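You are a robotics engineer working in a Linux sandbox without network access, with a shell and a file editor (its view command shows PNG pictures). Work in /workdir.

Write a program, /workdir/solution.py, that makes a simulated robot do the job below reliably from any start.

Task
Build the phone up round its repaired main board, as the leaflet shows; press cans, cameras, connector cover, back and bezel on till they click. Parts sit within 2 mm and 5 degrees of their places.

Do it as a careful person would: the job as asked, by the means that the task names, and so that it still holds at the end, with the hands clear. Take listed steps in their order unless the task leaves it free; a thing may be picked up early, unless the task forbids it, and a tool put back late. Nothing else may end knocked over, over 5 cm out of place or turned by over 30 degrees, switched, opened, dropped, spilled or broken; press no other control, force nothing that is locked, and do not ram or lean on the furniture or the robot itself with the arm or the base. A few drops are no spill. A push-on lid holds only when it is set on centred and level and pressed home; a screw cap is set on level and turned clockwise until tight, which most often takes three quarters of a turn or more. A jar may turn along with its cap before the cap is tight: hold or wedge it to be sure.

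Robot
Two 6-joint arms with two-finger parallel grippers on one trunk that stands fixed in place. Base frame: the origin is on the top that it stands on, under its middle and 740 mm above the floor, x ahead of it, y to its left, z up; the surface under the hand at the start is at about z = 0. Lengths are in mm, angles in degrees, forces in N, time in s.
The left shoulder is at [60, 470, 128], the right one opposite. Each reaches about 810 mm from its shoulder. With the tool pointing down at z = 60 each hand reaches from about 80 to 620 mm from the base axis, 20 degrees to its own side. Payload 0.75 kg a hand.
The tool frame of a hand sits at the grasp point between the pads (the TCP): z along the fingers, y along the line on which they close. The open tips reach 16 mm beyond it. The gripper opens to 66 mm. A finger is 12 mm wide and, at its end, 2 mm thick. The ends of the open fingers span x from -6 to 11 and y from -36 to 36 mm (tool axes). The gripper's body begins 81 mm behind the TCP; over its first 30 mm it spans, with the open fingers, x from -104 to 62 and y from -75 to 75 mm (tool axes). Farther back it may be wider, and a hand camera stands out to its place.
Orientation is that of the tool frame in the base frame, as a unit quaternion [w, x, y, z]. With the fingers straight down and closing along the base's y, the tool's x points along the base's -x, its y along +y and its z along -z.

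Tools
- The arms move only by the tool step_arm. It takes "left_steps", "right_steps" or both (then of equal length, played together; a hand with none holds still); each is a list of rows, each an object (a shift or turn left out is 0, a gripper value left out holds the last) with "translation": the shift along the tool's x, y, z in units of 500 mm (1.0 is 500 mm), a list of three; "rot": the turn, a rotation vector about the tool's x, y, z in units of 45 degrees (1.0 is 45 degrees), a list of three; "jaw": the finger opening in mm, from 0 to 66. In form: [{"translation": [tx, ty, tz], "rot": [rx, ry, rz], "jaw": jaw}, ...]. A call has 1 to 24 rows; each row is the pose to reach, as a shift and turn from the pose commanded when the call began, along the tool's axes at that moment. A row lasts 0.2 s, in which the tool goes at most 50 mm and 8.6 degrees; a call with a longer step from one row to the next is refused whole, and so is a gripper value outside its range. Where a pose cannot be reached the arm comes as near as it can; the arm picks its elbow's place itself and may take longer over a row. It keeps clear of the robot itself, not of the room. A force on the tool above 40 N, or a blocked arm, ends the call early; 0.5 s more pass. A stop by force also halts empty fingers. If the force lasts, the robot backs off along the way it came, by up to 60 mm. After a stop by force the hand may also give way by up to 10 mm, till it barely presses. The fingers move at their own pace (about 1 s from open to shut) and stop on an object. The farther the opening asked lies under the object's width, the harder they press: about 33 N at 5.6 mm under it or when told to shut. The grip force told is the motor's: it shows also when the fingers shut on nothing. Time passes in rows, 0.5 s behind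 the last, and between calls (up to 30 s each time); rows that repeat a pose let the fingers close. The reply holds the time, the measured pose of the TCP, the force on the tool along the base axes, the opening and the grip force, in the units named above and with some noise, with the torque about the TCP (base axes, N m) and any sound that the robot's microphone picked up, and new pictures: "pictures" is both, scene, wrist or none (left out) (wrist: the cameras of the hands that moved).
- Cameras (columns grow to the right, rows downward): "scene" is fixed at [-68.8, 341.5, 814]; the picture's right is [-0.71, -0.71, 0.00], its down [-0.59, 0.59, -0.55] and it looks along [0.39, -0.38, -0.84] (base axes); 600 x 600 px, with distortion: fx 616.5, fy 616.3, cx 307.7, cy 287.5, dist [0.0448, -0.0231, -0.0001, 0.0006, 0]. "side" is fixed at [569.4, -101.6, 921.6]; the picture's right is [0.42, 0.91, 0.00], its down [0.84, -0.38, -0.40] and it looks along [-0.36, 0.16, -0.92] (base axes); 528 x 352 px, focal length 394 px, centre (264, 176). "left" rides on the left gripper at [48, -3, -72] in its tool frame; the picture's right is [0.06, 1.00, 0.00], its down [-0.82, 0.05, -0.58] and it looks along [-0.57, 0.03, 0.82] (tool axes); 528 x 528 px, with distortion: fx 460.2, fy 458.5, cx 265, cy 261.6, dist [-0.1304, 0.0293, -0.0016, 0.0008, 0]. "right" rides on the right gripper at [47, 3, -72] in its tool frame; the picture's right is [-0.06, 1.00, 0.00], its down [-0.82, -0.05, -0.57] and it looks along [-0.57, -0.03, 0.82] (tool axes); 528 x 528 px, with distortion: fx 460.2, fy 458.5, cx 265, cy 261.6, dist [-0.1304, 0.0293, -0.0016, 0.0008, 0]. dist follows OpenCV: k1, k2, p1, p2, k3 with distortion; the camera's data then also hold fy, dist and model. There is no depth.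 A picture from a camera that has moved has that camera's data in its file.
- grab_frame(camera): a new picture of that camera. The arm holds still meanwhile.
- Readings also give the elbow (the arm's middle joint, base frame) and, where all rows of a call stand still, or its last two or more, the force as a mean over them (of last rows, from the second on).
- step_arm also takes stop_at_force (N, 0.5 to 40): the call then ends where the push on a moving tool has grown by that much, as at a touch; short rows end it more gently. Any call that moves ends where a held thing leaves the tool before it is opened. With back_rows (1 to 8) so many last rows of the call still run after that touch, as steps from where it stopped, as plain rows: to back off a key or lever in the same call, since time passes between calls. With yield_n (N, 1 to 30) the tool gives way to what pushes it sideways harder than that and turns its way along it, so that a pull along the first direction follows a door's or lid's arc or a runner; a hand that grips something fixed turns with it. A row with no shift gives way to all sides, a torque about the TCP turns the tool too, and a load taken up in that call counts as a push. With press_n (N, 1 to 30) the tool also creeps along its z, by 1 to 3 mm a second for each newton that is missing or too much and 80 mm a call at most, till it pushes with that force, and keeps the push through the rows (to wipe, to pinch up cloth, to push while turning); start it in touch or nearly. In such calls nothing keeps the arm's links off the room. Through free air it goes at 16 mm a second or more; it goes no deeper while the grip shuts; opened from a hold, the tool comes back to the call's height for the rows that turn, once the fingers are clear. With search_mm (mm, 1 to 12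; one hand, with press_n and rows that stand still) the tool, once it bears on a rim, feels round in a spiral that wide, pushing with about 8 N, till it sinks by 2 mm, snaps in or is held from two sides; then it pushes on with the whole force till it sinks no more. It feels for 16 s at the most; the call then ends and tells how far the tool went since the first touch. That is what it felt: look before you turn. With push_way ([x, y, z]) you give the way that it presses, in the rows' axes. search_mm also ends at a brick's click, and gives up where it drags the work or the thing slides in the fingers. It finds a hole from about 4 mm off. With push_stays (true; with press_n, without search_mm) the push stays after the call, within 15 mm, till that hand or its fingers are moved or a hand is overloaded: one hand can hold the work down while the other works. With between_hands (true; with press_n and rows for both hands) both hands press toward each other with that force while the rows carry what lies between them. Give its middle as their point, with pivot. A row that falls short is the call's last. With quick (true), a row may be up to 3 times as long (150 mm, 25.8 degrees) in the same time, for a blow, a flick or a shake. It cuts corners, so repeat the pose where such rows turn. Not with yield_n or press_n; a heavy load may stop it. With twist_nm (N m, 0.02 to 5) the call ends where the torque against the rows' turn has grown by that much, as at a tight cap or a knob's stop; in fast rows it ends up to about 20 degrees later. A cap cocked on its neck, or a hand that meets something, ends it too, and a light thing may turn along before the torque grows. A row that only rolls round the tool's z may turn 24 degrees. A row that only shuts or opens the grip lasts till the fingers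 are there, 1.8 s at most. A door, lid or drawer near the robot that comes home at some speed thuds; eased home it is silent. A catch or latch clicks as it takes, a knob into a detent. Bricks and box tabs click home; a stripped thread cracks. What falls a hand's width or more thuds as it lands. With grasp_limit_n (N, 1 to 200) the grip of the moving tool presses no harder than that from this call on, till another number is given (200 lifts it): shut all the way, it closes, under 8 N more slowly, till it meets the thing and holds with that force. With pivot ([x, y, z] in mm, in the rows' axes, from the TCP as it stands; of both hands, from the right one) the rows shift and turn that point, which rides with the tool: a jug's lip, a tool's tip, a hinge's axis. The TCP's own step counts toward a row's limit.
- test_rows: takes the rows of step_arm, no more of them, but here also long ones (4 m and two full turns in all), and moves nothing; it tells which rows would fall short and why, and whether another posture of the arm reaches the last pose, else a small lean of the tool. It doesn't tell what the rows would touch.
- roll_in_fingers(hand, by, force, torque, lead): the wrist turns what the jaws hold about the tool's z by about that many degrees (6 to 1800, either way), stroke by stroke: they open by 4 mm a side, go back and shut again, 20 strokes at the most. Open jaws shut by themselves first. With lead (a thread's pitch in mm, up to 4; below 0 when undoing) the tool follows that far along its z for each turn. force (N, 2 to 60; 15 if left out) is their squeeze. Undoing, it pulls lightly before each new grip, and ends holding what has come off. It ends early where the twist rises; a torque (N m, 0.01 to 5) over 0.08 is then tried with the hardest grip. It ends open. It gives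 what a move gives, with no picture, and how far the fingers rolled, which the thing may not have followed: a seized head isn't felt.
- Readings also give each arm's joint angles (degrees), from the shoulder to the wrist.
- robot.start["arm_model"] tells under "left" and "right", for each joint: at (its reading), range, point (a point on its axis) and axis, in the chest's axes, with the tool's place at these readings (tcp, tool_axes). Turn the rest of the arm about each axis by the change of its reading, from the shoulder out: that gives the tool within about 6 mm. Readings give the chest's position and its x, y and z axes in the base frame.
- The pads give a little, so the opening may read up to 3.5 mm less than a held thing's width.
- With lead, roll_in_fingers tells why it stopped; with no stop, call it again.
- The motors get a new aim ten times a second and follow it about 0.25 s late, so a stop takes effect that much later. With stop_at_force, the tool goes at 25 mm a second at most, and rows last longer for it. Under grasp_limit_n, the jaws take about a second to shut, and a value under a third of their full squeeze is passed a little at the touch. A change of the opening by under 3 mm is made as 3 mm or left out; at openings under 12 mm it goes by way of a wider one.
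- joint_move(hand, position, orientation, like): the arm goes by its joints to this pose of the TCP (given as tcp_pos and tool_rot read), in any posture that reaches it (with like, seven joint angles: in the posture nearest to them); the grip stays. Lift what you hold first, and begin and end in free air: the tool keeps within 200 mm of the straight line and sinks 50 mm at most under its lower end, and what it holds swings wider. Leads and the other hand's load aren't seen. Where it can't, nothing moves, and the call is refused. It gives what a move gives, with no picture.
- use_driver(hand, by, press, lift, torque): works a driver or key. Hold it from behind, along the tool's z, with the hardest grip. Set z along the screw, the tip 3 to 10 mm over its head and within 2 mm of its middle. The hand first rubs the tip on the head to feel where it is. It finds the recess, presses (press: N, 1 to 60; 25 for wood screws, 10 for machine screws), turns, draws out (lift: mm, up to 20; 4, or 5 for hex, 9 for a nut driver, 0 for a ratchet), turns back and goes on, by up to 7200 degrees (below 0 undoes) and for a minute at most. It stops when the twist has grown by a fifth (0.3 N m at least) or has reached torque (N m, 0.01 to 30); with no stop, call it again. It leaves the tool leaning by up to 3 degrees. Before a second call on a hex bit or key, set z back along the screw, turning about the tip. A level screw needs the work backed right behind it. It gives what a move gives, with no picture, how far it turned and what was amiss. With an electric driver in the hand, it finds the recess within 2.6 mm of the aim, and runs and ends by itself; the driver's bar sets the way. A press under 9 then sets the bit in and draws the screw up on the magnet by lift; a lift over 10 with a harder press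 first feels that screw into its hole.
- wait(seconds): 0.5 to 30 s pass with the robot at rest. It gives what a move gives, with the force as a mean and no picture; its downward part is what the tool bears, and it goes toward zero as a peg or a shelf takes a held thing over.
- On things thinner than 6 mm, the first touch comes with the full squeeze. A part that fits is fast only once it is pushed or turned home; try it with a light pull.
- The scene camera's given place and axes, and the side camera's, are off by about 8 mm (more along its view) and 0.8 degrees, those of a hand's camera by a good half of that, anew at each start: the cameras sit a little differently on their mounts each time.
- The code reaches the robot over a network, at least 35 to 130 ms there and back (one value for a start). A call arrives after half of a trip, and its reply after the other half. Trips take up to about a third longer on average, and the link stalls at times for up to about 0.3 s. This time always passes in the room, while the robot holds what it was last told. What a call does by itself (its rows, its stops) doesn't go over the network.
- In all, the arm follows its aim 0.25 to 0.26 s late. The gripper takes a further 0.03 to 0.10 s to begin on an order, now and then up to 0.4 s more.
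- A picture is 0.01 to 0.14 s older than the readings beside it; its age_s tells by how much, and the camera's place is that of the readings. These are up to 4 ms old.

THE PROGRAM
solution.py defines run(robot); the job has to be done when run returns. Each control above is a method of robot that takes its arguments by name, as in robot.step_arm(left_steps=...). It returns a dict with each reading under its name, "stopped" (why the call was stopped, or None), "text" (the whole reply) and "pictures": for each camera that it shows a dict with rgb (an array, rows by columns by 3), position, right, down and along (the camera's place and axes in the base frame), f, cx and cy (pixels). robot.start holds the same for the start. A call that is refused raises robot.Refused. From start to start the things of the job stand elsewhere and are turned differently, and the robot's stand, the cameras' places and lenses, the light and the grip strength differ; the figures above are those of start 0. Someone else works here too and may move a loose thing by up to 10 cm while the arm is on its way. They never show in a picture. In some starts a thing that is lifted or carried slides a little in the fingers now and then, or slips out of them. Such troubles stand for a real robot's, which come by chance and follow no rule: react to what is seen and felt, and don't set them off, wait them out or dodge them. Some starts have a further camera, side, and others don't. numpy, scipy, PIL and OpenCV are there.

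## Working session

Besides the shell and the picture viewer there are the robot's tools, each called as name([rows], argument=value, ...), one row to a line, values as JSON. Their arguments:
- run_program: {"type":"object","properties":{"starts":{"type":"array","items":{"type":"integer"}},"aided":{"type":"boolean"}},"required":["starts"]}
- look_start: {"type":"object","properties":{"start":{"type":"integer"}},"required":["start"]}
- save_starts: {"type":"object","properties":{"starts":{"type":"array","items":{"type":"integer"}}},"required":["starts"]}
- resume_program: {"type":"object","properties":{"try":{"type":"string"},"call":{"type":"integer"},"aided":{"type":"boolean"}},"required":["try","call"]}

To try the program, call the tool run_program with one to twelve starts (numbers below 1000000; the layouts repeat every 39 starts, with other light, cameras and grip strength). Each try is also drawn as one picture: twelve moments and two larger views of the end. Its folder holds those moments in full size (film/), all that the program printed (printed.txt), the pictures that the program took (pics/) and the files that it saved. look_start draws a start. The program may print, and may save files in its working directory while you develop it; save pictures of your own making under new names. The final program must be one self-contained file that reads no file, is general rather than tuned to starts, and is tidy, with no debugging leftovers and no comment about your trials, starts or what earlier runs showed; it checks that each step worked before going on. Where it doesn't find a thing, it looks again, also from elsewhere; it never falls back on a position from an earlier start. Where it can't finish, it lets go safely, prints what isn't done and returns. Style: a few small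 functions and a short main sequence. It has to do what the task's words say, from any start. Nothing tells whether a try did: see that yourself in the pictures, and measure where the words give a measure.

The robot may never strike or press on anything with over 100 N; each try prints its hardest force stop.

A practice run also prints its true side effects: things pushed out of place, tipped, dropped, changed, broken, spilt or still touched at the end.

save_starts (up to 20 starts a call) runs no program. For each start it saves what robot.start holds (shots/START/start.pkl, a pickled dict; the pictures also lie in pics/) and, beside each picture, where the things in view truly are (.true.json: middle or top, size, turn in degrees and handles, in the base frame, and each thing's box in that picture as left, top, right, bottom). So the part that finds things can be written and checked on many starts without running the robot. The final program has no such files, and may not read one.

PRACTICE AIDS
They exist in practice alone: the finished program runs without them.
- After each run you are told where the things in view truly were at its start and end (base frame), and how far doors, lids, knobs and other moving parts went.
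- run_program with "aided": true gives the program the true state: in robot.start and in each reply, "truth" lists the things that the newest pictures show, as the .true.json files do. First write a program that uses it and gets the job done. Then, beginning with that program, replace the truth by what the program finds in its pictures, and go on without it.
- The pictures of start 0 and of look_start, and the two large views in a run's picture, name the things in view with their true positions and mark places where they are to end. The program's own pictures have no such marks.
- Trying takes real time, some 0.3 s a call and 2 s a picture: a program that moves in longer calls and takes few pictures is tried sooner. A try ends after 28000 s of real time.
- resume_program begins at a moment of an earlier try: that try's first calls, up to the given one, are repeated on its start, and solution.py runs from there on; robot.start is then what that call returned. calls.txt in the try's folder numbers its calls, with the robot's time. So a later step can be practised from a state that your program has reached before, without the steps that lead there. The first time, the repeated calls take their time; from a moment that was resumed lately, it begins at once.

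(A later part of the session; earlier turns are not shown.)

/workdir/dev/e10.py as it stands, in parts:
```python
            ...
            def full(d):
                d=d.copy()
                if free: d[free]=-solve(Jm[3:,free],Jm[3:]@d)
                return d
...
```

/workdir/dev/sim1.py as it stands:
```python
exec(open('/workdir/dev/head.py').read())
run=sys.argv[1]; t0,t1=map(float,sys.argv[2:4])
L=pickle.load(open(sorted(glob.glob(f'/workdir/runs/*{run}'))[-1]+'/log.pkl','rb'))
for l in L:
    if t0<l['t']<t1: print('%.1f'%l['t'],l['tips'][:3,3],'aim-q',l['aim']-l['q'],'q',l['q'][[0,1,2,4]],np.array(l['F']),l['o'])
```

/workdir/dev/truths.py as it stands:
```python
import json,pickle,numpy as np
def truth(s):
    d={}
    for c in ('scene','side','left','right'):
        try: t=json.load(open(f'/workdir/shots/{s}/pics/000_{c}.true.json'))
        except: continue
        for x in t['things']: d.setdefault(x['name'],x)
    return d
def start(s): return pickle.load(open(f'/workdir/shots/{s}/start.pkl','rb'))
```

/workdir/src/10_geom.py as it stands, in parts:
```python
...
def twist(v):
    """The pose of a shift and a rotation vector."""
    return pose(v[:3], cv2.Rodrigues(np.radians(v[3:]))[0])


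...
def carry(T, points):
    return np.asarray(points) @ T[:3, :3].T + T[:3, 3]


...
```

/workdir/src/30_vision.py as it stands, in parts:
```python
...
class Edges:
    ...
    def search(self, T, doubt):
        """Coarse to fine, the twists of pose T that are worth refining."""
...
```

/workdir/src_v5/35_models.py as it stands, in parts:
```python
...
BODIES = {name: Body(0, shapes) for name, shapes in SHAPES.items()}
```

run_program(starts=[25,21,2,3,7,6], aided=true)

```text
start 25: the program ran to its end; ended at 719 s after 480 calls; force stops 2, the hardest at 40 N; side effects: none; picture: runs/044_start25/film.png
truly, at the start (base frame, mm): repaired main board middle [255.0, 249.0, 16.0], turned -110.0 degrees; phone earpiece middle [340.0, 130.0, 15.0], turned -110.0 degrees; coin motor middle [228.0, 173.0, 15.0], turned -110.0 degrees; loudspeaker box middle [422.0, 195.0, 16.0], turned -110.0 degrees; small charging board middle [398.0, 129.0, 15.0], turned -110.0 degrees; flat phone battery middle [260.0, -222.0, 15.0], turned -69.0 degrees; charging coil plate middle [334.0, -193.0, 13.0], turned -69.0 degrees; sim card carrier middle [409.0, -151.0, 15.0], turned -69.0 degrees; large shield can middle [320.0, 236.0, 14.0], turned -110.0 degrees; small shield can middle [305.0, 194.0, 14.0], turned -110.0 degrees; connector cover middle [289.0, 149.0, 14.0], turned -110.0 degrees; large camera middle [372.0, 218.0, 15.0], turned -110.0 degrees; small camera middle [357.0, 175.0, 15.0], turned -110.0 degrees; teal phone back middle [341.0, -293.0, 14.0], turned -69.0 degrees; camera bezel middle [440.0, -216.0, 14.0], turned -69.0 degrees; open phone frame middle [358.0, 0.0, 27.0], turned -90.0 degrees
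truly, at the end (base frame, mm): repaired main board middle [255.0, 249.0, 16.0], turned -110.0 degrees; loudspeaker box middle [422.0, 195.0, 16.0], turned -110.0 degrees; small charging board middle [398.0, 129.0, 15.0], turned -110.0 degrees; charging coil plate middle [351.0, 0.0, 30.0], turned -90.0 degrees; sim card carrier middle [409.0, -151.0, 15.0], turned -69.0 degrees; large shield can middle [320.0, 236.0, 14.0], turned -110.0 degrees; small shield can middle [305.0, 194.0, 14.0], turned -110.0 degrees; connector cover middle [289.0, 149.0, 14.0], turned -110.0 degrees; large camera middle [372.0, 218.0, 15.0], turned -110.0 degrees; teal phone back middle [358.0, 0.0, 32.0], turned -90.0 degrees; camera bezel middle [440.0, -216.0, 14.0], turned -69.0 degrees; small heat pad middle [275.0, -503.0, 10.0], turned -90.0 degrees; black spacer middle [343.0, -477.0, 10.0], turned -90.0 degrees; thumb nut middle [391.0, -477.0, 12.0], turned -90.0 degrees; wide parts board middle [353.0, -240.0, 7.0], turned -69.0 degrees; black spacer middle [343.0, -522.0, 10.0], turned -90.0 degrees
DONE battery t=113 [([351.0, 0.0, 27.0], -90.0, 0)]
BAD placed coil plate on battery [-0.39  0.08  0.99 -0.01 -1.36  0.28]
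SET coil plate [4.41 3.2  0.   0.   0.   2.11] [ 4.02  3.26  2.19  0.01 -1.36  2.39] [([355.0, -4.0, 32.0], -88.0, 1)]
BAD dragged coil plate right [2.57 4.22 1.42 0.13 0.06 1.05]
drag coil plate right [ 4.02  3.26  2.19  0.01 -1.36  2.39] -> [2.57 4.22 1.42 0.13 0.06 1.05] t=179-224
BAD dragged coil plate right [-0.21  1.74  0.52  1.51  0.23  0.81]
drag coil plate right [2.57 4.22 1.42 0.13 0.06 1.05] -> [-0.21  1.74  0.52  1.51  0.23  0.81] t=224-270
drag coil plate left [-0.21  1.74  0.52  1.51  0.23  0.81] -> [ 0.3   0.26 -0.19 -0.1   0.03 -0.17] t=270-326
DONE coil plate t=326 [([352.0, -1.0, 30.0], -90.0, 0)]
BAD placed back on frame [-0.01 -0.26  0.62 -0.35 -0.57 -0.  ]
SET back [ 3.82 -0.98  0.    0.    0.    3.  ] [ 3.82 -1.24  0.82 -0.33 -0.58  2.99] [([357.0, -4.0, 33.0], -87.0, 1)]
drag back right [ 3.82 -1.24  0.82 -0.33 -0.58  2.99] -> [-0.36  0.34  1.13  0.27 -0.02  2.82] t=400-438
back: stopped in row 3 (left hand): the force on the tool passed its limit at 40 N (the readings are from after the stop)
confirm back True [363.   3.  32.] -> [362.    2.6  31.6] tilt 0 t=518
BAD pressed back left [28, 49, 0] [-0.34 -0.59  0.62  0.04 -0.45  1.99]
back: stopped in row 3 (left hand): the force on the tool passed its limit at 40 N (the readings are from after the stop)
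confirm back True [362.   3.  32.] -> [361.4   2.3  31.6] tilt 0 t=626
grip back left [0.   0.   0.36] yaw -90 lean 4 frame
DONE back t=714 [([358.0, 0.0, 32.0], -90.0, 0)]
The phone is built up.

start 21: the program ran to its end; ended at 1286 s after 831 calls; force stops 4, the hardest at 40 N; side effects: none; picture: runs/044_start21/film.png
truly, at the start (base frame, mm): repaired main board middle [165.0, 200.0, 16.0], turned -70.0 degrees; phone earpiece middle [307.0, 164.0, 15.0], turned -70.0 degrees; coin motor middle [193.0, 125.0, 15.0], turned -70.0 degrees; loudspeaker box middle [328.0, 265.0, 16.0], turned -70.0 degrees; small charging board middle [352.0, 200.0, 15.0], turned -70.0 degrees; flat phone battery middle [182.0, -208.0, 15.0], turned -57.0 degrees; charging coil plate middle [249.0, -165.0, 13.0], turned -57.0 degrees; sim card carrier middle [314.0, -109.0, 15.0], turned -57.0 degrees; large shield can middle [223.0, 232.0, 14.0], turned -70.0 degrees; small shield can middle [238.0, 190.0, 14.0], turned -70.0 degrees; connector cover middle [255.0, 145.0, 14.0], turned -70.0 degrees; large camera middle [274.0, 251.0, 15.0], turned -70.0 degrees; small camera middle [290.0, 209.0, 15.0], turned -70.0 degrees; teal phone back middle [275.0, -261.0, 14.0], turned -57.0 degrees; camera bezel middle [357.0, -167.0, 14.0], turned -57.0 degrees; open phone frame middle [358.0, 0.0, 27.0], turned -90.0 degrees
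truly, at the end (base frame, mm): repaired main board middle [165.0, 200.0, 16.0], turned -70.0 degrees; phone earpiece middle [307.0, 164.0, 15.0], turned -70.0 degrees; coin motor middle [193.0, 125.0, 15.0], turned -70.0 degrees; loudspeaker box middle [328.0, 265.0, 16.0], turned -70.0 degrees; small charging board middle [352.0, 200.0, 15.0], turned -70.0 degrees; flat phone battery middle [352.0, 1.0, 27.0], turned -90.0 degrees; charging coil plate middle [352.0, 1.0, 30.0], turned -90.0 degrees; sim card carrier middle [314.0, -109.0, 15.0], turned -57.0 degrees; large shield can middle [223.0, 232.0, 14.0], turned -70.0 degrees; small shield can middle [238.0, 190.0, 14.0], turned -70.0 degrees; connector cover middle [255.0, 145.0, 14.0], turned -70.0 degrees; large camera middle [274.0, 251.0, 15.0], turned -70.0 degrees; small camera middle [290.0, 209.0, 15.0], turned -70.0 degrees; teal phone back middle [358.0, 0.0, 32.0], turned -90.0 degrees; camera bezel middle [357.0, -167.0, 14.0], turned -57.0 degrees; small heat pad middle [275.0, -503.0, 10.0], turned -90.0 degrees
73  2.62  1.93  1.06  2.54 -3.28] -> [-0.84  1.78  0.83  1.31  1.12 -1.71] t=188-247
BAD dragged coil plate left [-0.75  1.54  0.44  1.24 -0.35 -0.99]
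drag coil plate left [-0.84  1.78  0.83  1.31  1.12 -1.71] -> [-0.75  1.54  0.44  1.24 -0.35 -0.99] t=247-289
drag coil plate left [-0.75  1.54  0.44  1.24 -0.35 -0.99] -> [-0.13 -0.14 -0.58 -0.19 -0.31 -0.89] t=289-331
DONE coil plate t=331 [([351.0, 0.0, 30.0], -91.0, 0)]
BAD placed back on frame [ 0.22 -0.4   0.74  0.06  0.02 -0.09]
SET back [-2.6   2.43  0.    0.    0.   -1.73] [-2.4   2.02  0.94  0.06  0.01 -1.82] [([360.0, 3.0, 33.0], -92.0, 0)]
drag back left [-2.4   2.02  0.94  0.06  0.01 -1.82] -> [ 0.42 -0.27  0.75  0.08 -0.3  -2.59] t=395-443
back: stopped in row 3 (left hand): the force on the tool passed its limit at 40 N (the readings are from after the stop)
confirm back True [354.   2.  32.] -> [354.4   2.3  31.6] tilt 0 t=504
BAD pressed back left [24, 50, 0] [-0.13  0.1   0.58 -0.13 -0.42 -2.18]
back: stopped in row 3 (left hand): the force on the tool passed its limit at 40 N (the readings are from after the stop)
confirm back True [354.   2.  32.] -> [353.9   2.2  31.6] tilt 0 t=622
grip back left [0.   0.   0.36] yaw -90 lean 4 frame
back: stopped in row 6 (left hand): the held thing left the tool
confirm back True [354.   2.  32.] -> [353.5   1.8  32.7] tilt 1 t=686
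back: stopped in row 3 (left hand): the force on the tool passed its limit at 40 N (the readings are from after the stop)
confirm back True [354.   2.  33.] -> [353.2   2.4  32.7] tilt 1 t=752
back: stopped in row 4 (left hand): the force on the tool passed its limit at 40 N (the readings are from after the stop)
confirm back True [353.   2.  33.] -> [353.7   2.1  32.7] tilt 1 t=819
BAD pressed back left [20, 51, 0] [ 0.54 -0.41 -0.03  0.77  1.49 -1.22]
grip back left [ 0.   54.15  1.44] yaw -90 lean 12 frame
back: stopped in row 8 (left hand): the held thing left the tool
confirm back True [354.   2.  33.] -> [353.2   2.2  33.2] tilt 1 t=926
BAD pressed back left [24, 51, 0] [ 0.58 -0.62 -0.64  1.66  1.81 -2.36]
BAD pressed back left [20, 51, 0] [ 1.11 -0.31 -0.41  1.62  2.17 -2.48]
BAD pressed back left [20, 50, 0] [ 0.85 -0.41 -0.47  1.28  1.55 -2.45]
grip back left [ 0.   54.15 -0.19] yaw -90 lean 12 frame
BAD pressed back left [20, 50, 0] [ 0.66 -0.68 -0.7   1.45  0.68  1.53]
BAD pressed back left [28, 51, 0] [ 1.11 -0.52 -0.83  1.51  0.92  1.17]
DONE back t=1281 [([358.0, 0.0, 32.0], -90.0, 0)]
The phone is built up.

start 2: the program ran to its end; ended at 1119 s after 697 calls; force stops 0; side effects: none; picture: runs/044_start2/film.png
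truly, at the start (base frame, mm): repaired main board middle [119.0, 145.0, 16.0], turned -68.0 degrees; phone earpiece middle [262.0, 113.0, 15.0], turned -68.0 degrees; coin motor middle [149.0, 71.0, 15.0], turned -68.0 degrees; loudspeaker box middle [280.0, 215.0, 16.0], turned -68.0 degrees; small charging board middle [306.0, 150.0, 15.0], turned -68.0 degrees; flat phone battery middle [258.0, -213.0, 15.0], turned -105.0 degrees; charging coil plate middle [335.0, -234.0, 13.0], turned -105.0 degrees; sim card carrier middle [420.0, -245.0, 15.0], turned -105.0 degrees; large shield can middle [176.0, 179.0, 14.0], turned -68.0 degrees; small shield can middle [193.0, 137.0, 14.0], turned -68.0 degrees; connector cover middle [211.0, 93.0, 14.0], turned -68.0 degrees; large camera middle [227.0, 199.0, 15.0], turned -68.0 degrees; small camera middle [244.0, 158.0, 15.0], turned -68.0 degrees; teal phone back middle [281.0, -318.0, 14.0], turned -105.0 degrees; camera bezel middle [406.0, -315.0, 14.0], turned -105.0 degrees; open phone frame middle [308.0, -50.0, 27.0], turned -90.0 degrees
truly, at the end (base frame, mm): repaired main board middle [119.0, 145.0, 16.0], turned -68.0 degrees; phone earpiece middle [262.0, 113.0, 15.0], turned -68.0 degrees; coin motor middle [149.0, 71.0, 15.0], turned -68.0 degrees; loudspeaker box middle [280.0, 215.0, 16.0], turned -68.0 degrees; small charging board middle [306.0, 150.0, 15.0], turned -68.0 degrees; charging coil plate middle [303.0, -51.0, 30.0], turned -92.0 degrees; sim card carrier middle [420.0, -245.0, 15.0], turned -105.0 degrees; large shield can middle [176.0, 179.0, 14.0], turned -68.0 degrees; small shield can middle [193.0, 137.0, 14.0], turned -68.0 degrees; connector cover middle [211.0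, 93.0, 14.0], turned -68.0 degrees; large camera middle [227.0, 199.0, 15.0], turned -68.0 degrees; small camera middle [244.0, 158.0, 15.0], turned -68.0 degrees; teal phone back middle [308.0, -51.0, 33.0], turned -90.0 degrees; camera bezel middle [406.0, -315.0, 14.0], turned -105.0 degrees; wide parts board middle [322.0, -282.0, 7.0], turned -105.0 degrees; black spacer middle [293.0, -527.0, 10.0], turned -90.0 degrees
DONE battery t=108 [([302.0, -50.0, 27.0], -90.0, 0)]
BAD placed coil plate on battery [ 0.04 -0.02  0.66  0.18 -1.31 -0.15]
SET coil plate [ 5.32  3.61  0.    0.    0.   -2.92] [ 5.37  3.59  1.86  0.15 -1.31 -3.07] [([305.0, -56.0, 32.0], -93.0, 2)]
BAD dragged coil plate right [ 2.42  3.34  1.13  0.75 -0.44 -2.46]
drag coil plate right [ 5.37  3.59  1.86  0.15 -1.31 -3.07] -> [ 2.42  3.34  1.13  0.75 -0.44 -2.46] t=160-210
drag coil plate right [ 2.42  3.34  1.13  0.75 -0.44 -2.46] -> [ 0.91  0.95  0.5   1.62 -0.55 -2.  ] t=210-244
DONE coil plate t=244 [([303.0, -51.0, 31.0], -92.0, 2)]
BAD placed back on frame [-0.15  0.08  0.72  0.04  0.23  0.15]
SET back [ 9.84 -4.03  0.    0.    0.   -0.4 ] [ 9.69 -3.95  0.92  0.04  0.23 -0.25] [([304.0, -59.0, 33.0], -90.0, 0)]
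drag back right [ 9.69 -3.95  0.92  0.04  0.23 -0.25] -> [ 0.17 -0.01  0.92  0.04  0.48  0.51] t=299-338
BAD pressed back right [20, 79, 0] [ 0.37  0.04  1.06  0.14  0.14 -0.01]
BAD pressed back right [24, 79, 0] [ 0.78 -0.25  1.23  0.08 -0.52 -0.35]
BAD pressed back right [20, 79, 1] [ 0.81 -0.37  1.3   0.01 -0.68 -0.35]
grip back right [ 0.    0.   -0.71] yaw -90 lean 0 frame
back: stopped in row 5 (right hand): the held thing left the tool
confirm back True [309. -54.  32.] -> [309.4 -53.9  31.5] tilt 0 t=526
BAD pressed back right [24, 80, 1] [ 0.12 -0.76  0.63  0.18 -0.05 -0.03]
BAD pressed back right [20, 79, 0] [-0.21 -0.65  0.79  0.32 -0.54 -0.17]
BAD pressed back right [24, 80, 1] [-0.28 -0.56  0.86  0.33 -0.95 -0.19]
grip back right [ 0.   28.88 -0.28] yaw -90 lean 0 frame
back: stopped in row 6 (right hand): the held thing left the tool
confirm back True [309. -54.  32.] -> [308.4 -53.4  32.8] tilt 1 t=720
grip back left [ -0.   -28.88  -1.96] yaw -90 lean 8 frame
BAD pressed back right [20, 79, 0] [-0.75 -0.17 -0.33 -1.19 -0.34  0.49]
BAD pressed back right [20, 79, 1] [-1.17 -0.25 -0.49 -1.14 -0.86  0.34]
BAD pressed back right [16, 79, 0] [-1.19 -0.19 -0.46 -1.71 -0.03  0.31]
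grip back left [ -0.   -54.15  -0.74] yaw -90 lean 4 frame
BAD pressed back right [16, 79, 1] [-1.05  0.34 -0.4  -0.96 -0.87  0.4 ]
BAD pressed back right [24, 79, 0] [-0.59 -0.18 -0.28 -1.69  0.02  0.33]
Not done, as the back would not go in: back

start 3: the program ran to its end; ended at 1111 s after 732 calls; force stops 2, the hardest at 40 N; side effects: none; picture: runs/044_start3/film.png
truly, at the start (base frame, mm): repaired main board middle [154.0, 217.0, 16.0], turned -116.0 degrees; phone earpiece middle [225.0, 89.0, 15.0], turned -116.0 degrees; coin motor middle [119.0, 145.0, 15.0], turned -116.0 degrees; loudspeaker box middle [313.0, 144.0, 16.0], turned -116.0 degrees; small charging board middle [282.0, 81.0, 15.0], turned -116.0 degrees; flat phone battery middle [246.0, -191.0, 15.0], turned -106.0 degrees; charging coil plate middle [322.0, -214.0, 13.0], turned -106.0 degrees; sim card carrier middle [407.0, -226.0, 15.0], turned -106.0 degrees; large shield can middle [217.0, 197.0, 14.0], turned -116.0 degrees; small shield can middle [197.0, 157.0, 14.0], turned -116.0 degrees; connector cover middle [176.0, 114.0, 14.0], turned -116.0 degrees; large camera middle [266.0, 173.0, 15.0], turned -116.0 degrees; small camera middle [246.0, 132.0, 15.0], turned -116.0 degrees; teal phone back middle [267.0, -296.0, 14.0], turned -106.0 degrees; camera bezel middle [392.0, -296.0, 14.0], turned -106.0 degrees; open phone frame middle [308.0, -50.0, 27.0], turned -90.0 degrees
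truly, at the end (base frame, mm): repaired main board middle [154.0, 217.0, 16.0], turned -116.0 degrees; phone earpiece middle [225.0, 89.0, 15.0], turned -116.0 degrees; coin motor middle [119.0, 145.0, 15.0], turned -116.0 degrees; loudspeaker box middle [313.0, 144.0, 16.0], turned -116.0 degrees; small charging board middle [282.0, 81.0, 15.0], turned -116.0 degrees; flat phone battery middle [301.0, -51.0, 27.0], turned -90.0 degrees; charging coil plate middle [303.0, -51.0, 30.0], turned -90.0 degrees; sim card carrier middle [407.0, -226.0, 15.0], turned -106.0 degrees; large shield can middle [217.0, 197.0, 14.0], turned -116.0 degrees; small shield can middle [197.0, 157.0, 14.0], turned -116.0 degrees; connector cover middle [176.0, 114.0, 14.0], turned -116.0 degrees; large camera middle [266.0, 173.0, 15.0], turned -116.0 degrees; small camera middle [246.0, 132.0, 15.0], turned -116.0 degrees; teal phone back middle [307.0, -51.0, 33.0], turned -93.0 degrees; camera bezel middle [392.0, -296.0, 14.0], turned -106.0 degrees; wide parts board middle [308.0, -261.0, 7.0], turned -106.0 degrees
DONE battery t=101 [([302.0, -50.0, 27.0], -90.0, 0)]
BAD placed coil plate on battery [ 0.23  0.12  0.66  1.32 -2.87 -0.05]
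SET coil plate [3.35 2.43 0.   0.   0.   2.8 ] [ 3.58  2.56  1.86  1.39 -2.84  2.75] [([304.0, -54.0, 32.0], -87.0, 4)]
BAD dragged coil plate right [ 0.09  2.25  1.17  1.59 -1.11  1.91]
drag coil plate right [ 3.58  2.56  1.86  1.39 -2.84  2.75] -> [ 0.09  2.25  1.17  1.59 -1.11  1.91] t=160-208
drag coil plate right [ 0.09  2.25  1.17  1.59 -1.11  1.91] -> [-0.55  1.3   0.58  1.24  0.26  1.35] t=208-251
DONE coil plate t=251 [([303.0, -49.0, 30.0], -89.0, 2)]
BAD placed back on frame [ 0.25 -0.04  0.82 -0.02  0.29 -0.13]
SET back [ 2.12 -1.33  0.    0.    0.   -0.09] [ 2.38 -1.36  1.02 -0.02  0.29 -0.22] [([307.0, -52.0, 33.0], -90.0, 0)]
drag back right [ 2.38 -1.36  1.02 -0.02  0.29 -0.22] -> [-0.23 -0.16  0.75  0.44  0.18 -0.21] t=309-356
BAD pressed back right [16, 79, 1] [ 0.31 -0.59  1.08 -0.09  0.79 -0.12]
BAD pressed back right [24, 79, 0] [ 0.06 -1.    1.01  0.22 -0.27 -0.02]
BAD pressed back right [20, 79, 0] [ 0.08 -0.96  1.11  0.08 -0.48 -0.01]
grip back right [ 0.    0.   -0.64] yaw -90 lean 0 frame
BAD pressed back right [24, 79, 0] [-0.04 -0.73  0.95  0.19 -0.18  0.16]
BAD pressed back right [20, 79, 0] [ 0.21 -0.71  1.02  0.11 -0.35  0.18]
BAD pressed back right [20, 79, 0] [ 0.03 -0.68  1.16  0.2  -0.7   0.04]
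grip back right [ 0.   28.88 -0.66] yaw -90 lean 0 frame
back: stopped in row 6 (right hand): the held thing left the tool
confirm back True [308. -54.  32.] -> [307.6 -53.8  32.2] tilt 1 t=731
grip back right [ -0.   -54.15  -5.28] yaw -90 lean 0 frame
back: stopped in row 3 (right hand): the force on the tool passed its limit at 40 N (the readings are from after the stop)
confirm back True [307. -53.  32.] -> [306.6 -53.8  32.4] tilt 0 t=851
BAD pressed back right [24, 79, 0] [-0.55 -0.21  0.31 -0.77 -0.97 -0.03]
BAD pressed back right [20, 79, 1] [-0.49 -0.16  0.23 -0.65 -0.75  0.28]
grip back right [ -0.   -28.88   0.11] yaw -90 lean 0 frame
regrip back 27.3 [-0.71 -0.14  1.28]
back: stopped in row 6 (right hand): the held thing left the tool
confirm back True [307. -53.  32.] -> [306.9 -53.1  32.7] tilt 0 t=1018
BAD pressed back right [32, 79, 0] [-0.86 -1.02 -0.41 -0.98 -1.15 -1.94]
back: stopped in row 3 (right hand): the force on the tool passed its limit at 40 N (the readings are from after the stop)
Not done, as the back would not go in: back

start 7: the program ran to its end; ended at 932 s after 604 calls; force stops 3, the hardest at 40 N; side effects: none; picture: runs/044_start7/film.png
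truly, at the start (base frame, mm): repaired main board middle [219.0, 160.0, 16.0], turned -95.0 degrees; phone earpiece middle [331.0, 68.0, 15.0], turned -95.0 degrees; loudspeaker box middle [393.0, 151.0, 16.0], turned -95.0 degrees; small charging board middle [388.0, 81.0, 15.0], turned -95.0 degrees; flat phone battery middle [216.0, -193.0, 15.0], turned -102.0 degrees; charging coil plate middle [295.0, -209.0, 13.0], turned -102.0 degrees; sim card carrier middle [380.0, -215.0, 15.0], turned -102.0 degrees; large shield can middle [284.0, 165.0, 14.0], turned -95.0 degrees; small shield can middle [281.0, 120.0, 14.0], turned -95.0 degrees; connector cover middle [277.0, 72.0, 14.0], turned -95.0 degrees; large camera middle [339.0, 160.0, 15.0], turned -95.0 degrees; small camera middle [335.0, 115.0, 15.0], turned -95.0 degrees; teal phone back middle [246.0, -296.0, 14.0], turned -102.0 degrees; camera bezel middle [370.0, -287.0, 14.0], turned -102.0 degrees; open phone frame middle [358.0, -50.0, 27.0], turned -90.0 degrees; small parts board middle [300.0, 118.0, 7.0], turned -95.0 degrees
truly, at the end (base frame, mm): repaired main board middle [219.0, 160.0, 16.0], turned -95.0 degrees; phone earpiece middle [331.0, 68.0, 15.0], turned -95.0 degrees; coin motor middle [212.0, 80.0, 15.0], turned -95.0 degrees; loudspeaker box middle [393.0, 151.0, 16.0], turned -95.0 degrees; small charging board middle [388.0, 81.0, 15.0], turned -95.0 degrees; flat phone battery middle [351.0, -51.0, 27.0], turned -90.0 degrees; charging coil plate middle [351.0, -51.0, 30.0], turned -89.0 degrees; sim card carrier middle [380.0, -215.0, 15.0], turned -102.0 degrees; large shield can middle [284.0, 165.0, 14.0], turned -95.0 degrees; small shield can middle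 [281.0, 120.0, 14.0], turned -95.0 degrees; connector cover middle [277.0, 72.0, 14.0], turned -95.0 degrees; large camera middle [339.0, 160.0, 15.0], turned -95.0 degrees; small camera middle [335.0, 115.0, 15.0], turned -95.0 degrees; teal phone back middle [358.0, -50.0, 32.0], turned -90.0 degrees; camera bezel middle [370.0, -287.0, 14.0], turned -102.0 degrees; wide parts board middle [284.0, -258.0, 7.0], turned -102.0 degrees
DONE battery t=108 [([352.0, -50.0, 27.0], -90.0, 0)]
BAD placed coil plate on battery [-0.04 -0.07  0.44 -0.78  1.44 -0.38]
SET coil plate [-2.16 -2.02  0.    0.    0.    2.77] [-2.19 -2.09  1.64 -0.81  1.42  2.39] [([350.0, -48.0, 31.0], -88.0, 2)]
BAD dragged coil plate right [-2.12 -1.83  0.92 -0.93  1.46  1.91]
drag coil plate right [-2.19 -2.09  1.64 -0.81  1.42  2.39] -> [-2.12 -1.83  0.92 -0.93  1.46  1.91] t=162-208
drag coil plate right [-2.12 -1.83  0.92 -0.93  1.46  1.91] -> [-0.77 -0.6  -0.17 -0.24 -0.36  0.15] t=208-251
DONE coil plate t=251 [([351.0, -49.0, 30.0], -90.0, 0)]
BAD placed back on frame [-0.05 -0.08  0.29  0.39 -1.01 -0.01]
SET back [9.79 0.92 0.   0.   0.   2.82] [ 9.74  0.83  0.49  0.41 -1.    2.81] [([359.0, -59.0, 33.0], -87.0, 1)]
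drag back right [ 9.74  0.83  0.49  0.41 -1.    2.81] -> [0.25 0.81 0.66 0.14 0.54 4.09] t=308-357
BAD pressed back right [24, 67, 0] [0.54 0.39 0.79 0.18 0.28 4.4 ]
back: stopped in row 3 (right hand): the force on the tool passed its limit at 40 N (the readings are from after the stop)
confirm back True [359. -50.  32.] -> [358.3 -49.7  31.6] tilt 0 t=458
back: stopped in row 3 (right hand): the force on the tool passed its limit at 40 N (the readings are from after the stop)
confirm back True [359. -49.  32.] -> [358.3 -49.3  31.7] tilt 0 t=515
grip back right [0. 0. 0.] yaw -90 lean 0 frame
back: stopped in row 6 (right hand): the held thing left the tool
confirm back True [359. -49.  32.] -> [358.9 -48.7  31.3] tilt 1 t=572
BAD pressed back right [24, 67, 1] [-0.31  0.63  0.38  0.06  0.51  4.32]
back: stopped in row 3 (right hand): the force on the tool passed its limit at 40 N (the readings are from after the stop)
confirm back True [359. -49.  32.] -> [358.5 -49.2  31.8] tilt 0 t=669
BAD pressed back right [24, 67, 0] [0.13 0.17 0.33 0.03 0.37 4.32]
grip back right [ 0.   28.88  0.07] yaw -90 lean 0 frame
regrip back 60.5 [-0.03  0.91 -0.21]
back: stopped in row 6 (right hand): the held thing left the tool
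confirm back True [359. -49.  32.] -> [358.8 -48.7  31.3] tilt 0 t=795
grip back left [ -0.   -28.88  -1.35] yaw -90 lean 16 frame
DONE back t=927 [([358.0, -50.0, 32.0], -90.0, 0)]
The phone is built up.

start 6: the program ran to its end; ended at 862 s after 587 calls; force stops 3, the hardest at 40 N; side effects: none; picture: runs/044_start6/film.png
truly, at the start (base frame, mm): repaired main board middle [180.0, 167.0, 16.0], turned -82.0 degrees; phone earpiece middle [310.0, 101.0, 15.0], turned -82.0 degrees; coin motor middle [190.0, 88.0, 15.0], turned -82.0 degrees; loudspeaker box middle [352.0, 195.0, 16.0], turned -82.0 degrees; small charging board middle [362.0, 126.0, 15.0], turned -82.0 degrees; flat phone battery middle [158.0, -258.0, 15.0], turned -72.0 degrees; charging coil plate middle [234.0, -234.0, 13.0], turned -72.0 degrees; sim card carrier middle [312.0, -197.0, 15.0], turned -72.0 degrees; large shield can middle [243.0, 185.0, 14.0], turned -82.0 degrees; small shield can middle [249.0, 141.0, 14.0], turned -82.0 degrees; connector cover middle [255.0, 93.0, 14.0], turned -82.0 degrees; large camera middle [297.0, 193.0, 15.0], turned -82.0 degrees; small camera middle [303.0, 148.0, 15.0], turned -82.0 degrees; teal phone back middle [235.0, -334.0, 14.0], turned -72.0 degrees; camera bezel middle [338.0, -264.0, 14.0], turned -72.0 degrees; open phone frame middle [308.0, -50.0, 27.0], turned -90.0 degrees
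truly, at the end (base frame, mm): repaired main board middle [180.0, 167.0, 16.0], turned -82.0 degrees; phone earpiece middle [310.0, 101.0, 15.0], turned -82.0 degrees; coin motor middle [190.0, 88.0, 15.0], turned -82.0 degrees; loudspeaker box middle [352.0, 195.0, 16.0], turned -82.0 degrees; small charging board middle [362.0, 126.0, 15.0], turned -82.0 degrees; flat phone battery middle [301.0, -50.0, 27.0], turned -90.0 degrees; charging coil plate middle [301.0, -51.0, 30.0], turned -90.0 degrees; sim card carrier middle [312.0, -197.0, 15.0], turned -72.0 degrees; large shield can middle [243.0, 185.0, 14.0], turned -82.0 degrees; small shield can middle [249.0, 141.0, 14.0], turned -82.0 degrees; connector cover middle [255.0, 93.0, 14.0], turned -82.0 degrees; large camera middle [297.0, 193.0, 15.0], turned -82.0 degrees; small camera middle [303.0, 148.0, 15.0], turned -82.0 degrees; teal phone back middle [308.0, -50.0, 32.0], turned -90.0 degrees; camera bezel middle [338.0, -264.0, 14.0], turned -72.0 degrees; wide parts board middle [250.0, -282.0, 7.0], turned -72.0 degrees
DONE battery t=100 [([302.0, -50.0, 27.0], -90.0, 0)]
BAD placed coil plate on battery [ 0.23  0.35  0.84  0.27  1.16 -0.29]
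SET coil plate [-6.37 -6.85  0.    0.    0.    2.29] [-6.15 -6.49  2.04  0.25  1.17  2.01] [([295.0, -44.0, 32.0], -88.0, 2)]
BAD dragged coil plate right [-0.86 -4.38  0.36 -1.17  0.12 -0.09]
drag coil plate right [-6.15 -6.49  2.04  0.25  1.17  2.01] -> [-0.86 -4.38  0.36 -1.17  0.12 -0.09] t=157-207
drag coil plate right [-0.86 -4.38  0.36 -1.17  0.12 -0.09] -> [-0.5  -0.4  -0.32  0.37 -0.2   0.03] t=207-254
DONE coil plate t=254 [([301.0, -50.0, 30.0], -90.0, 0)]
BAD placed back on frame [ 0.45 -0.16  0.65 -0.04  0.21 -0.16]
SET back [10.02 -2.34  0.    0.    0.   -2.86] [10.46 -2.52  0.85 -0.04  0.21 -3.02] [([305.0, -60.0, 33.0], -93.0, 0)]
BAD dragged back right [ 3.03 -0.45  0.38 -0.07 -0.54 -2.6 ]
drag back right [10.46 -2.52  0.85 -0.04  0.21 -3.02] -> [ 3.03 -0.45  0.38 -0.07 -0.54 -2.6 ] t=307-353
drag back right [ 3.03 -0.45  0.38 -0.07 -0.54 -2.6 ] -> [ 0.27  0.01  0.83  0.01  0.36 -3.42] t=353-392
BAD pressed back right [28, 79, 1] [ 0.27 -0.43  1.08 -0.06 -0.03 -3.51]
back: stopped in row 3 (right hand): the force on the tool passed its limit at 40 N (the readings are from after the stop)
confirm back True [308. -55.  33.] -> [308.1 -54.9  31.7] tilt 0 t=490
back: stopped in row 3 (right hand): the force on the tool passed its limit at 40 N (the readings are from after the stop)
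confirm back True [309. -54.  32.] -> [308.3 -54.8  31.7] tilt 0 t=556
grip back right [0. 0. 0.] yaw -90 lean 0 frame
back: stopped in row 6 (right hand): the held thing left the tool
confirm back True [308. -53.  32.] -> [307.8 -53.2  31.7] tilt 1 t=615
back: stopped in row 3 (right hand): the force on the tool passed its limit at 40 N (the readings are from after the stop)
confirm back True [308. -54.  32.] -> [307.8 -54.1  31.9] tilt 1 t=670
BAD pressed back right [28, 79, 1] [ 0.17 -0.16  0.37  0.39  0.06 -1.37]
BAD pressed back right [24, 79, 1] [ 0.21 -0.35  0.64  0.41  0.01 -1.33]
grip back right [ 0.   28.88 -0.6 ] yaw -90 lean 0 frame
DONE back t=858 [([308.0, -50.0, 32.0], -90.0, 0)]
The phone is built up.
```

```bash
cd /workdir && cat > dev/st3.py <<'E'
from head import *
import re,collections
D=collections.defaultdict(list); P=collections.defaultdict(list)
for f in sorted(sum([glob.glob(f'/workdir/runs/{r}_*/full.txt') for r in sys.argv[1:]],[])):
    last=None
    for l in open(f):
        m=re.search(r'placed (.*) on (frame|main board|battery|back) \[(.*)\]',l)
        if m:
            v=np.array(m[3].split(),float); h=BODIES[m[1]].half-1; c=np.array([(u*h[0],w*h[1],0) for u in (-1,1) for w in (-1,1)])
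            d=carry(twist(v),c)-c; D[m[1]].append([norm(v[:2]),norm(d[:,:2],axis=1).max(),v[2],d[:,2].max(),np.abs(v[3:5]).max(),abs(v[5])])
        m=re.search(r'v push \[(.*?)\] \[(.*?)\] \[(.*?)\]',l)
        if m and float(m[1].split()[2])!=0: prev=last; last=norm(np.array(m[3].replace(',',' ').split(),float))
        m=re.search(r'ok pressed (.*) (left|right) \[(\d+)',l)
        if m: P[m[1]].append((int(m[3]),round(prev)))
for n,d in D.items():
    d=np.array(d); print('%-16s'%n,len(d),'median',np.median(d,0),'max',d.max(0),'lift top3',np.sort(d[:,3])[-3:])
for n,p in P.items(): print(n,sorted(p)[-8:],'max reading before click',max(x[1] for x in p))
E
cd dev && python3 st3.py 038 039
```

```text
main board       22 median [ 0.31  0.4  -0.19 -0.07  0.21  0.14] max [0.49 0.71 0.19 0.31 0.31 0.8 ] lift top3 [0.1  0.22 0.31]
large can        22 median [0.22 0.26 0.43 0.53 0.39 0.08] max [0.41 0.5  0.58 0.68 0.65 0.91] lift top3 [0.61 0.66 0.68]
small can        22 median [0.36 0.5  0.3  0.35 0.23 0.3 ] max [1.14 1.68 0.66 0.67 0.51 4.37] lift top3 [0.5  0.52 0.67]
large camera     22 median [ 0.3   0.47 -0.09 -0.02  0.43  0.45] max [0.64 0.87 0.32 0.39 1.14 2.21] lift top3 [0.17 0.28 0.39]
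small camera     22 median [0.37 0.4  0.06 0.08 0.17 0.35] max [1.23 1.31 0.29 0.32 0.43 1.78] lift top3 [0.24 0.3  0.32]
connector cover  22 median [0.33 0.39 0.41 0.42 0.09 0.3 ] max [1.21 1.22 0.48 0.53 0.35 1.3 ] lift top3 [0.51 0.52 0.53]
coin motor       22 median [ 0.28  0.28 -0.15 -0.13  0.18  0.  ] max [ 0.57  0.57 -0.03 -0.01  0.41  0.02] lift top3 [-0.04 -0.03 -0.01]
earpiece         22 median [ 0.42  0.45 -0.13 -0.1   0.38  0.27] max [0.75 0.78 0.01 0.06 0.62 1.61] lift top3 [0.02 0.03 0.06]
charging board   20 median [ 0.33  0.51 -0.3  -0.23  0.23  0.49] max [ 0.64  0.89 -0.09 -0.06  0.49  1.8 ] lift top3 [-0.11 -0.07 -0.06]
loudspeaker      22 median [ 0.27  0.29 -0.29 -0.25  0.2   0.14] max [ 0.58  0.79 -0.08 -0.    0.4   2.04] lift top3 [-0.03 -0.01 -0.  ]
battery          22 median [ 0.24  0.32 -0.32 -0.04  0.45  0.07] max [ 1.05  1.05 -0.02  0.22  0.95  0.76] lift top3 [0.13 0.17 0.22]
coil plate       22 median [ 0.18  0.75 -0.08  0.    0.17  0.79] max [0.51 1.69 0.18 0.84 1.27 2.34] lift top3 [0.27 0.45 0.84]
back             22 median [0.34 0.42 0.89 1.2  0.23 0.08] max [0.66 1.   1.04 1.46 0.37 0.4 ] lift top3 [1.38 1.39 1.46]
bezel            22 median [0.43 0.47 0.59 0.87 0.96 0.14] max [0.75 1.36 0.72 1.06 1.18 1.94] lift top3 [1.   1.01 1.06]
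large can [(16, 15), (16, 16), (16, 16), (16, 19), (16, 19), (16, 21), (16, 24), (20, 16)] max reading before click 28
small can [(20, 15), (20, 17), (20, 19), (20, 22), (20, 23), (20, 28), (24, 26), (28, 23)] max reading before click 28
large camera [(12, 26), (12, 26), (12, 27), (16, 13), (16, 15), (16, 17), (16, 23), (20, 22)] max reading before click 27
small camera [(16, 14), (16, 14), (16, 14), (16, 19), (16, 20), (20, 16), (20, 16), (20, 19)] max reading before click 26
connector cover [(20, 15), (20, 16), (20, 21), (20, 22), (20, 24), (20, 25), (24, 29), (28, 30)] max reading before click 31
back [(24, 19), (24, 19), (24, 20), (24, 21), (24, 22), (24, 23), (24, 26), (24, 28)] max reading before click 28
bezel [(16, 14), (16, 15), (16, 15), (16, 16), (16, 16), (16, 16), (16, 18), (16, 18)] max reading before click 25
```

```bash
cd /workdir && for s in 7 3 25; do echo "## $s"; awk '/== drag/{c++} c==1' runs/044_start$s/full.txt | grep -v '^  v[0-9]' | cut -c1-150 | head -24; done; python3 dev/sim1.py 044_start7 185 205
```

```text
## 7
== drag t=162 coil plate right
  settle 8s [ -0.38  -0.48 -12.75  -0.34   0.28  -0.06] -> [-0.04 -0.22  0.24 -0.33  0.3  -0.07]
  settle 3s [-0.04 -0.22 -2.06 -0.33  0.3  -0.07] -> [ 0.12  0.32 -0.06 -0.48  0.36 -0.04]
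  v push [ 0  0 -4] [-0.32 -0.54 -0.9 ] [3.8, 6.4, 5.3]
  v push [ 0  0 -4] [-1.87  0.63 -0.  ] [1.9, 3.6, 6.1]
  v push [ 0  0 -4] [-3.25  1.8   0.01] [-2.9, -1.5, 4.2]
  v push [ 0  0 -4] [-1.58  0.74  0.11] [-0.7, -0.9, 2.8]
  v push [ 0  0 -4] [-0.85  0.26 -0.2 ] [0.8, 0.9, 4.2]
  v push [ 0  0 -4] [-0.14 -0.29 -0.1 ] [1.8, 2.0, 5.4]
  v push [ 0  0 -4] [ 0.57 -0.82 -0.  ] [2.1, 2.0, 5.3]
  v push [ 0  0 -4] [ 1.18 -1.34 -0.  ] [2.2, 2.8, 6.2]
  v push [ 0  0 -4] [ 1.79 -1.76 -0.13] [5.1, 4.8, 8.3]
  v push [ 0  0 -4] [ 2.42 -2.11  0.1 ] [0.3, -0.5, 4.9]
  v push [ 0  0 -4] [ 2.86 -2.38  0.1 ] [2.2, -0.4, 4.6]
  v push [ 0  0 -4] [ 3.28 -2.6  -0.  ] [1.6, -2.1, 4.2]
  v push [ 0  0 -4] [ 3.45 -2.88 -0.21] [3.0, -1.5, 5.0]
  v push [0. 0. 0.] [-0.19  0.09  0.4 ] [-1.2, -2.0, -3.1]
BAD dragged coil plate right [-2.12 -1.83  0.92 -0.93  1.46  1.91]
drag coil plate right [-2.19 -2.09  1.64 -0.81  1.42  2.39] -> [-2.12 -1.83  0.92 -0.93  1.46  1.91] t=162-208
## 3
== drag t=160 coil plate right
  settle 5s [ -0.43  -1.68 -13.9   -0.64   0.37  -0.09] -> [ 0.33 -0.38 -0.98 -0.18  0.22 -0.11]
  settle 8s [ 0.33 -0.38 -3.28 -0.18  0.22 -0.11] -> [ 0.22  0.04 -0.39 -0.08  0.27 -0.11]
  v push [ 0  0 -4] [-0.34 -0.31 -0.99] [2.9, 2.9, 3.5]
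  v push [ 0  0 -4] [ 0.63 -1.96 -0.22] [6.9, 9.5, 10.6]
  v push [ 0  0 -4] [ 1.6  -3.42 -0.  ] [5.0, 4.0, 7.9]
  v push [ 0  0 -4] [ 2.26 -3.57 -0.52] [7.8, 10.3, 10.1]
  v push [ 0  0 -4] [ 3.48 -4.62  0.06] [7.8, 6.9, 10.4]
  v push [ 0  0 -4] [ 0.93 -3.01 -0.38] [3.0, 3.3, 5.0]
  v push [ 0  0 -4] [-0.48 -2.31 -0.15] [1.0, 1.6, 5.6]
  v push [ 0  0 -4] [-1.87 -1.54 -0.08] [1.2, 2.8, 5.9]
  v push [ 0  0 -4] [-3.24 -0.78 -0.06] [-0.8, 1.3, 6.8]
  v push [ 0  0 -4] [-4.41 -0.01 -0.06] [-0.7, 2.8, 7.3]
  v push [ 0  0 -4] [-5.68  0.37 -0.26] [-0.6, 4.7, 7.5]
  v push [ 0  0 -4] [-6.5   0.95  0.01] [1.2, 7.2, 8.7]
  v push [ 0  0 -4] [-6.89  1.87  0.11] [-0.5, 7.6, 10.0]
  v push [ 0  0 -4] [-7.16  2.72  0.05] [3.1, 12.3, 10.8]
  v push [0. 0. 0.] [0.1 0.1 0.4] [5.0, 9.0, 0.7]
BAD dragged coil plate right [ 0.09  2.25  1.17  1.59 -1.11  1.91]
drag coil plate right [ 3.58  2.56  1.86  1.39 -2.84  2.75] -> [ 0.09  2.25  1.17  1.59 -1.11  1.91] t=160-208
## 25
== drag t=179 coil plate right
  settle 2s [ -0.57  -1.63 -13.4   -0.69   0.43  -0.02] -> [ 0.05  0.55 -0.69  0.06  0.07 -0.04]
  settle 5s [ 0.05  0.55 -2.99  0.06  0.07 -0.04] -> [ 0.13  0.2   0.07 -0.2   0.06  0.  ]
  v push [ 0  0 -4] [-0.4  -0.54 -0.32] [3.3, 5.4, 4.2]
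  v push [ 0  0 -4] [ 0.64 -2.25 -0.1 ] [14.1, 22.2, 10.6]
  v push [ 0  0 -4] [ 1.75 -3.77  0.05] [5.2, 5.5, 8.0]
  v push [ 0  0 -4] [ 2.8  -5.28  0.05] [2.4, -1.2, 5.6]
  v push [ 0  0 -4] [ 0.12 -2.53 -0.24] [2.7, 3.3, 4.0]
  v push [ 0  0 -4] [-0.87 -2.19 -0.34] [1.1, 1.3, 3.4]
  v push [ 0  0 -4] [-1.22 -0.95 -0.14] [3.2, 6.9, 5.8]
  v push [ 0  0 -4] [-1.69  0.03 -0.23] [9.0, 16.3, 8.9]
  v push [ 0  0 -4] [-2.14  1.06 -0.01] [12.2, 23.6, 11.2]
  v push [ 0  0 -4] [-3.12 -0.06  0.07] [-8.8, -13.1, 0.6]
  v push [ 0  0 -4] [-3.34 -0.39 -0.21] [1.9, 6.9, 6.2]
  v push [ 0  0 -4] [-3.67 -0.84 -0.04] [-5.3, -6.5, 2.4]
  v push [ 0  0 -4] [-3.92 -1.31  0.05] [-5.8, -6.0, 3.0]
  v push [ 0  0 -4] [-4.   -1.68 -0.06] [-5.8, -8.5, 3.1]
  v push [ 0  0 -4] [-4.   -2.02 -0.07] [-9.7, -16.3, 0.5]
  v push [0. 0. 0.] [1.06 0.25 0.2 ] [2.6, 3.8, -1.3]
BAD dragged coil plate right [2.57 4.22 1.42 0.13 0.06 1.05]
drag coil plate right [ 4.02  3.26  2.19  0.01 -1.36  2.39] -> [2.57 4.22 1.42 0.13 0.06 1.05] t=179-224
185.6 [350.65 -47.01  32.19] aim-q [-0.04  0.09  0.13  0.07 -0.04 -0.01] q [56.69 37.23 69.04 73.98] [ 8.  12.3  0.7] 0.3
186.6 [351.02 -46.46  32.18] aim-q [ 0.06  0.66 -0.3   0.07  0.08  0.09] q [56.69 37.17 69.16 73.67] [ 1.3 -0.6  1.3] 0.3
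187.6 [351.04 -46.22  32.28] aim-q [ 0.08  0.83 -0.43  0.03  0.2   0.11] q [56.69 37.08 69.29 73.47] [-1.8 -3.8  1.5] 0.3
189.0 [350.72 -46.75  31.38] aim-q [-0.02  0.84  0.48  0.06 -0.02 -0.03] q [56.7  37.13 69.39 73.48] [3.8 6.4 5.3] 0.3
190.0 [350.72 -46.85  31.38] aim-q [-0.23  0.86  0.63  0.06 -0.21 -0.03] q [56.7  37.11 69.42 73.47] [1.9 3.6 6.1] 0.3
191.0 [350.91 -46.92  31.39] aim-q [-0.39  0.89  0.57 -0.05 -0.1   0.06] q [56.63 37.08 69.48 73.38] [-2.9 -1.5  4.2] 0.3
192.0 [354.06 -49.2   31.5 ] aim-q [-0.15  0.85  0.67 -0.11 -0.2   0.03] q [56.18 37.12 69.37 73.53] [-0.7 -0.9  2.8] 0.3
193.0 [354.06 -49.3   31.3 ] aim-q [-0.05  0.85  0.6  -0.11 -0.1   0.03] q [56.17 37.12 69.42 73.49] [0.8 0.9 4.2] 0.3
194.0 [354.06 -49.4   31.2 ] aim-q [ 0.05  0.86  0.6  -0.11 -0.12  0.04] q [56.16 37.11 69.46 73.46] [1.8 2.  5.4] 0.3
195.0 [354.06 -49.4   31.2 ] aim-q [ 0.15  0.86  0.62 -0.11 -0.15  0.04] q [56.16 37.11 69.46 73.46] [2.1 2.  5.3] 0.3
196.1 [353.96 -49.4   31.2 ] aim-q [ 0.24  0.87  0.6  -0.11 -0.15  0.03] q [56.17 37.1  69.48 73.45] [2.2 2.8 6.2] 0.3
197.3 [353.92 -49.29  31.07] aim-q [ 0.27  1.01  0.33  0.01  0.16 -0.07] q [56.23 36.96 69.75 73.12] [5.1 4.8 8.3] 0.3
198.3 [353.92 -49.19  31.17] aim-q [ 0.35  1.    0.4   0.01  0.1  -0.08] q [56.24 36.97 69.71 73.15] [ 0.3 -0.5  4.9] 0.3
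199.3 [353.72 -49.09  31.27] aim-q [ 0.41  1.01  0.38  0.01  0.13 -0.1 ] q [56.26 36.96 69.71 73.16] [ 2.2 -0.4  4.6] 0.0
200.3 [353.62 -48.99  31.27] aim-q [ 0.46  1.01  0.37  0.01  0.16 -0.12] q [56.28 36.96 69.7  73.17] [ 1.6 -2.1  4.2] 0.0
201.3 [353.33 -49.02  31.06] aim-q [ 0.46  0.99  0.36  0.12  0.14 -0.22] q [56.34 36.98 69.71 73.2 ] [ 3.  -1.5  5. ] 0.0
203.1 [353.13 -48.93  31.46] aim-q [-0.03  0.03  0.02  0.   -0.05  0.13] q [56.37 36.95 69.69 73.25] [-1.2 -2.  -3.1] 0.3
```

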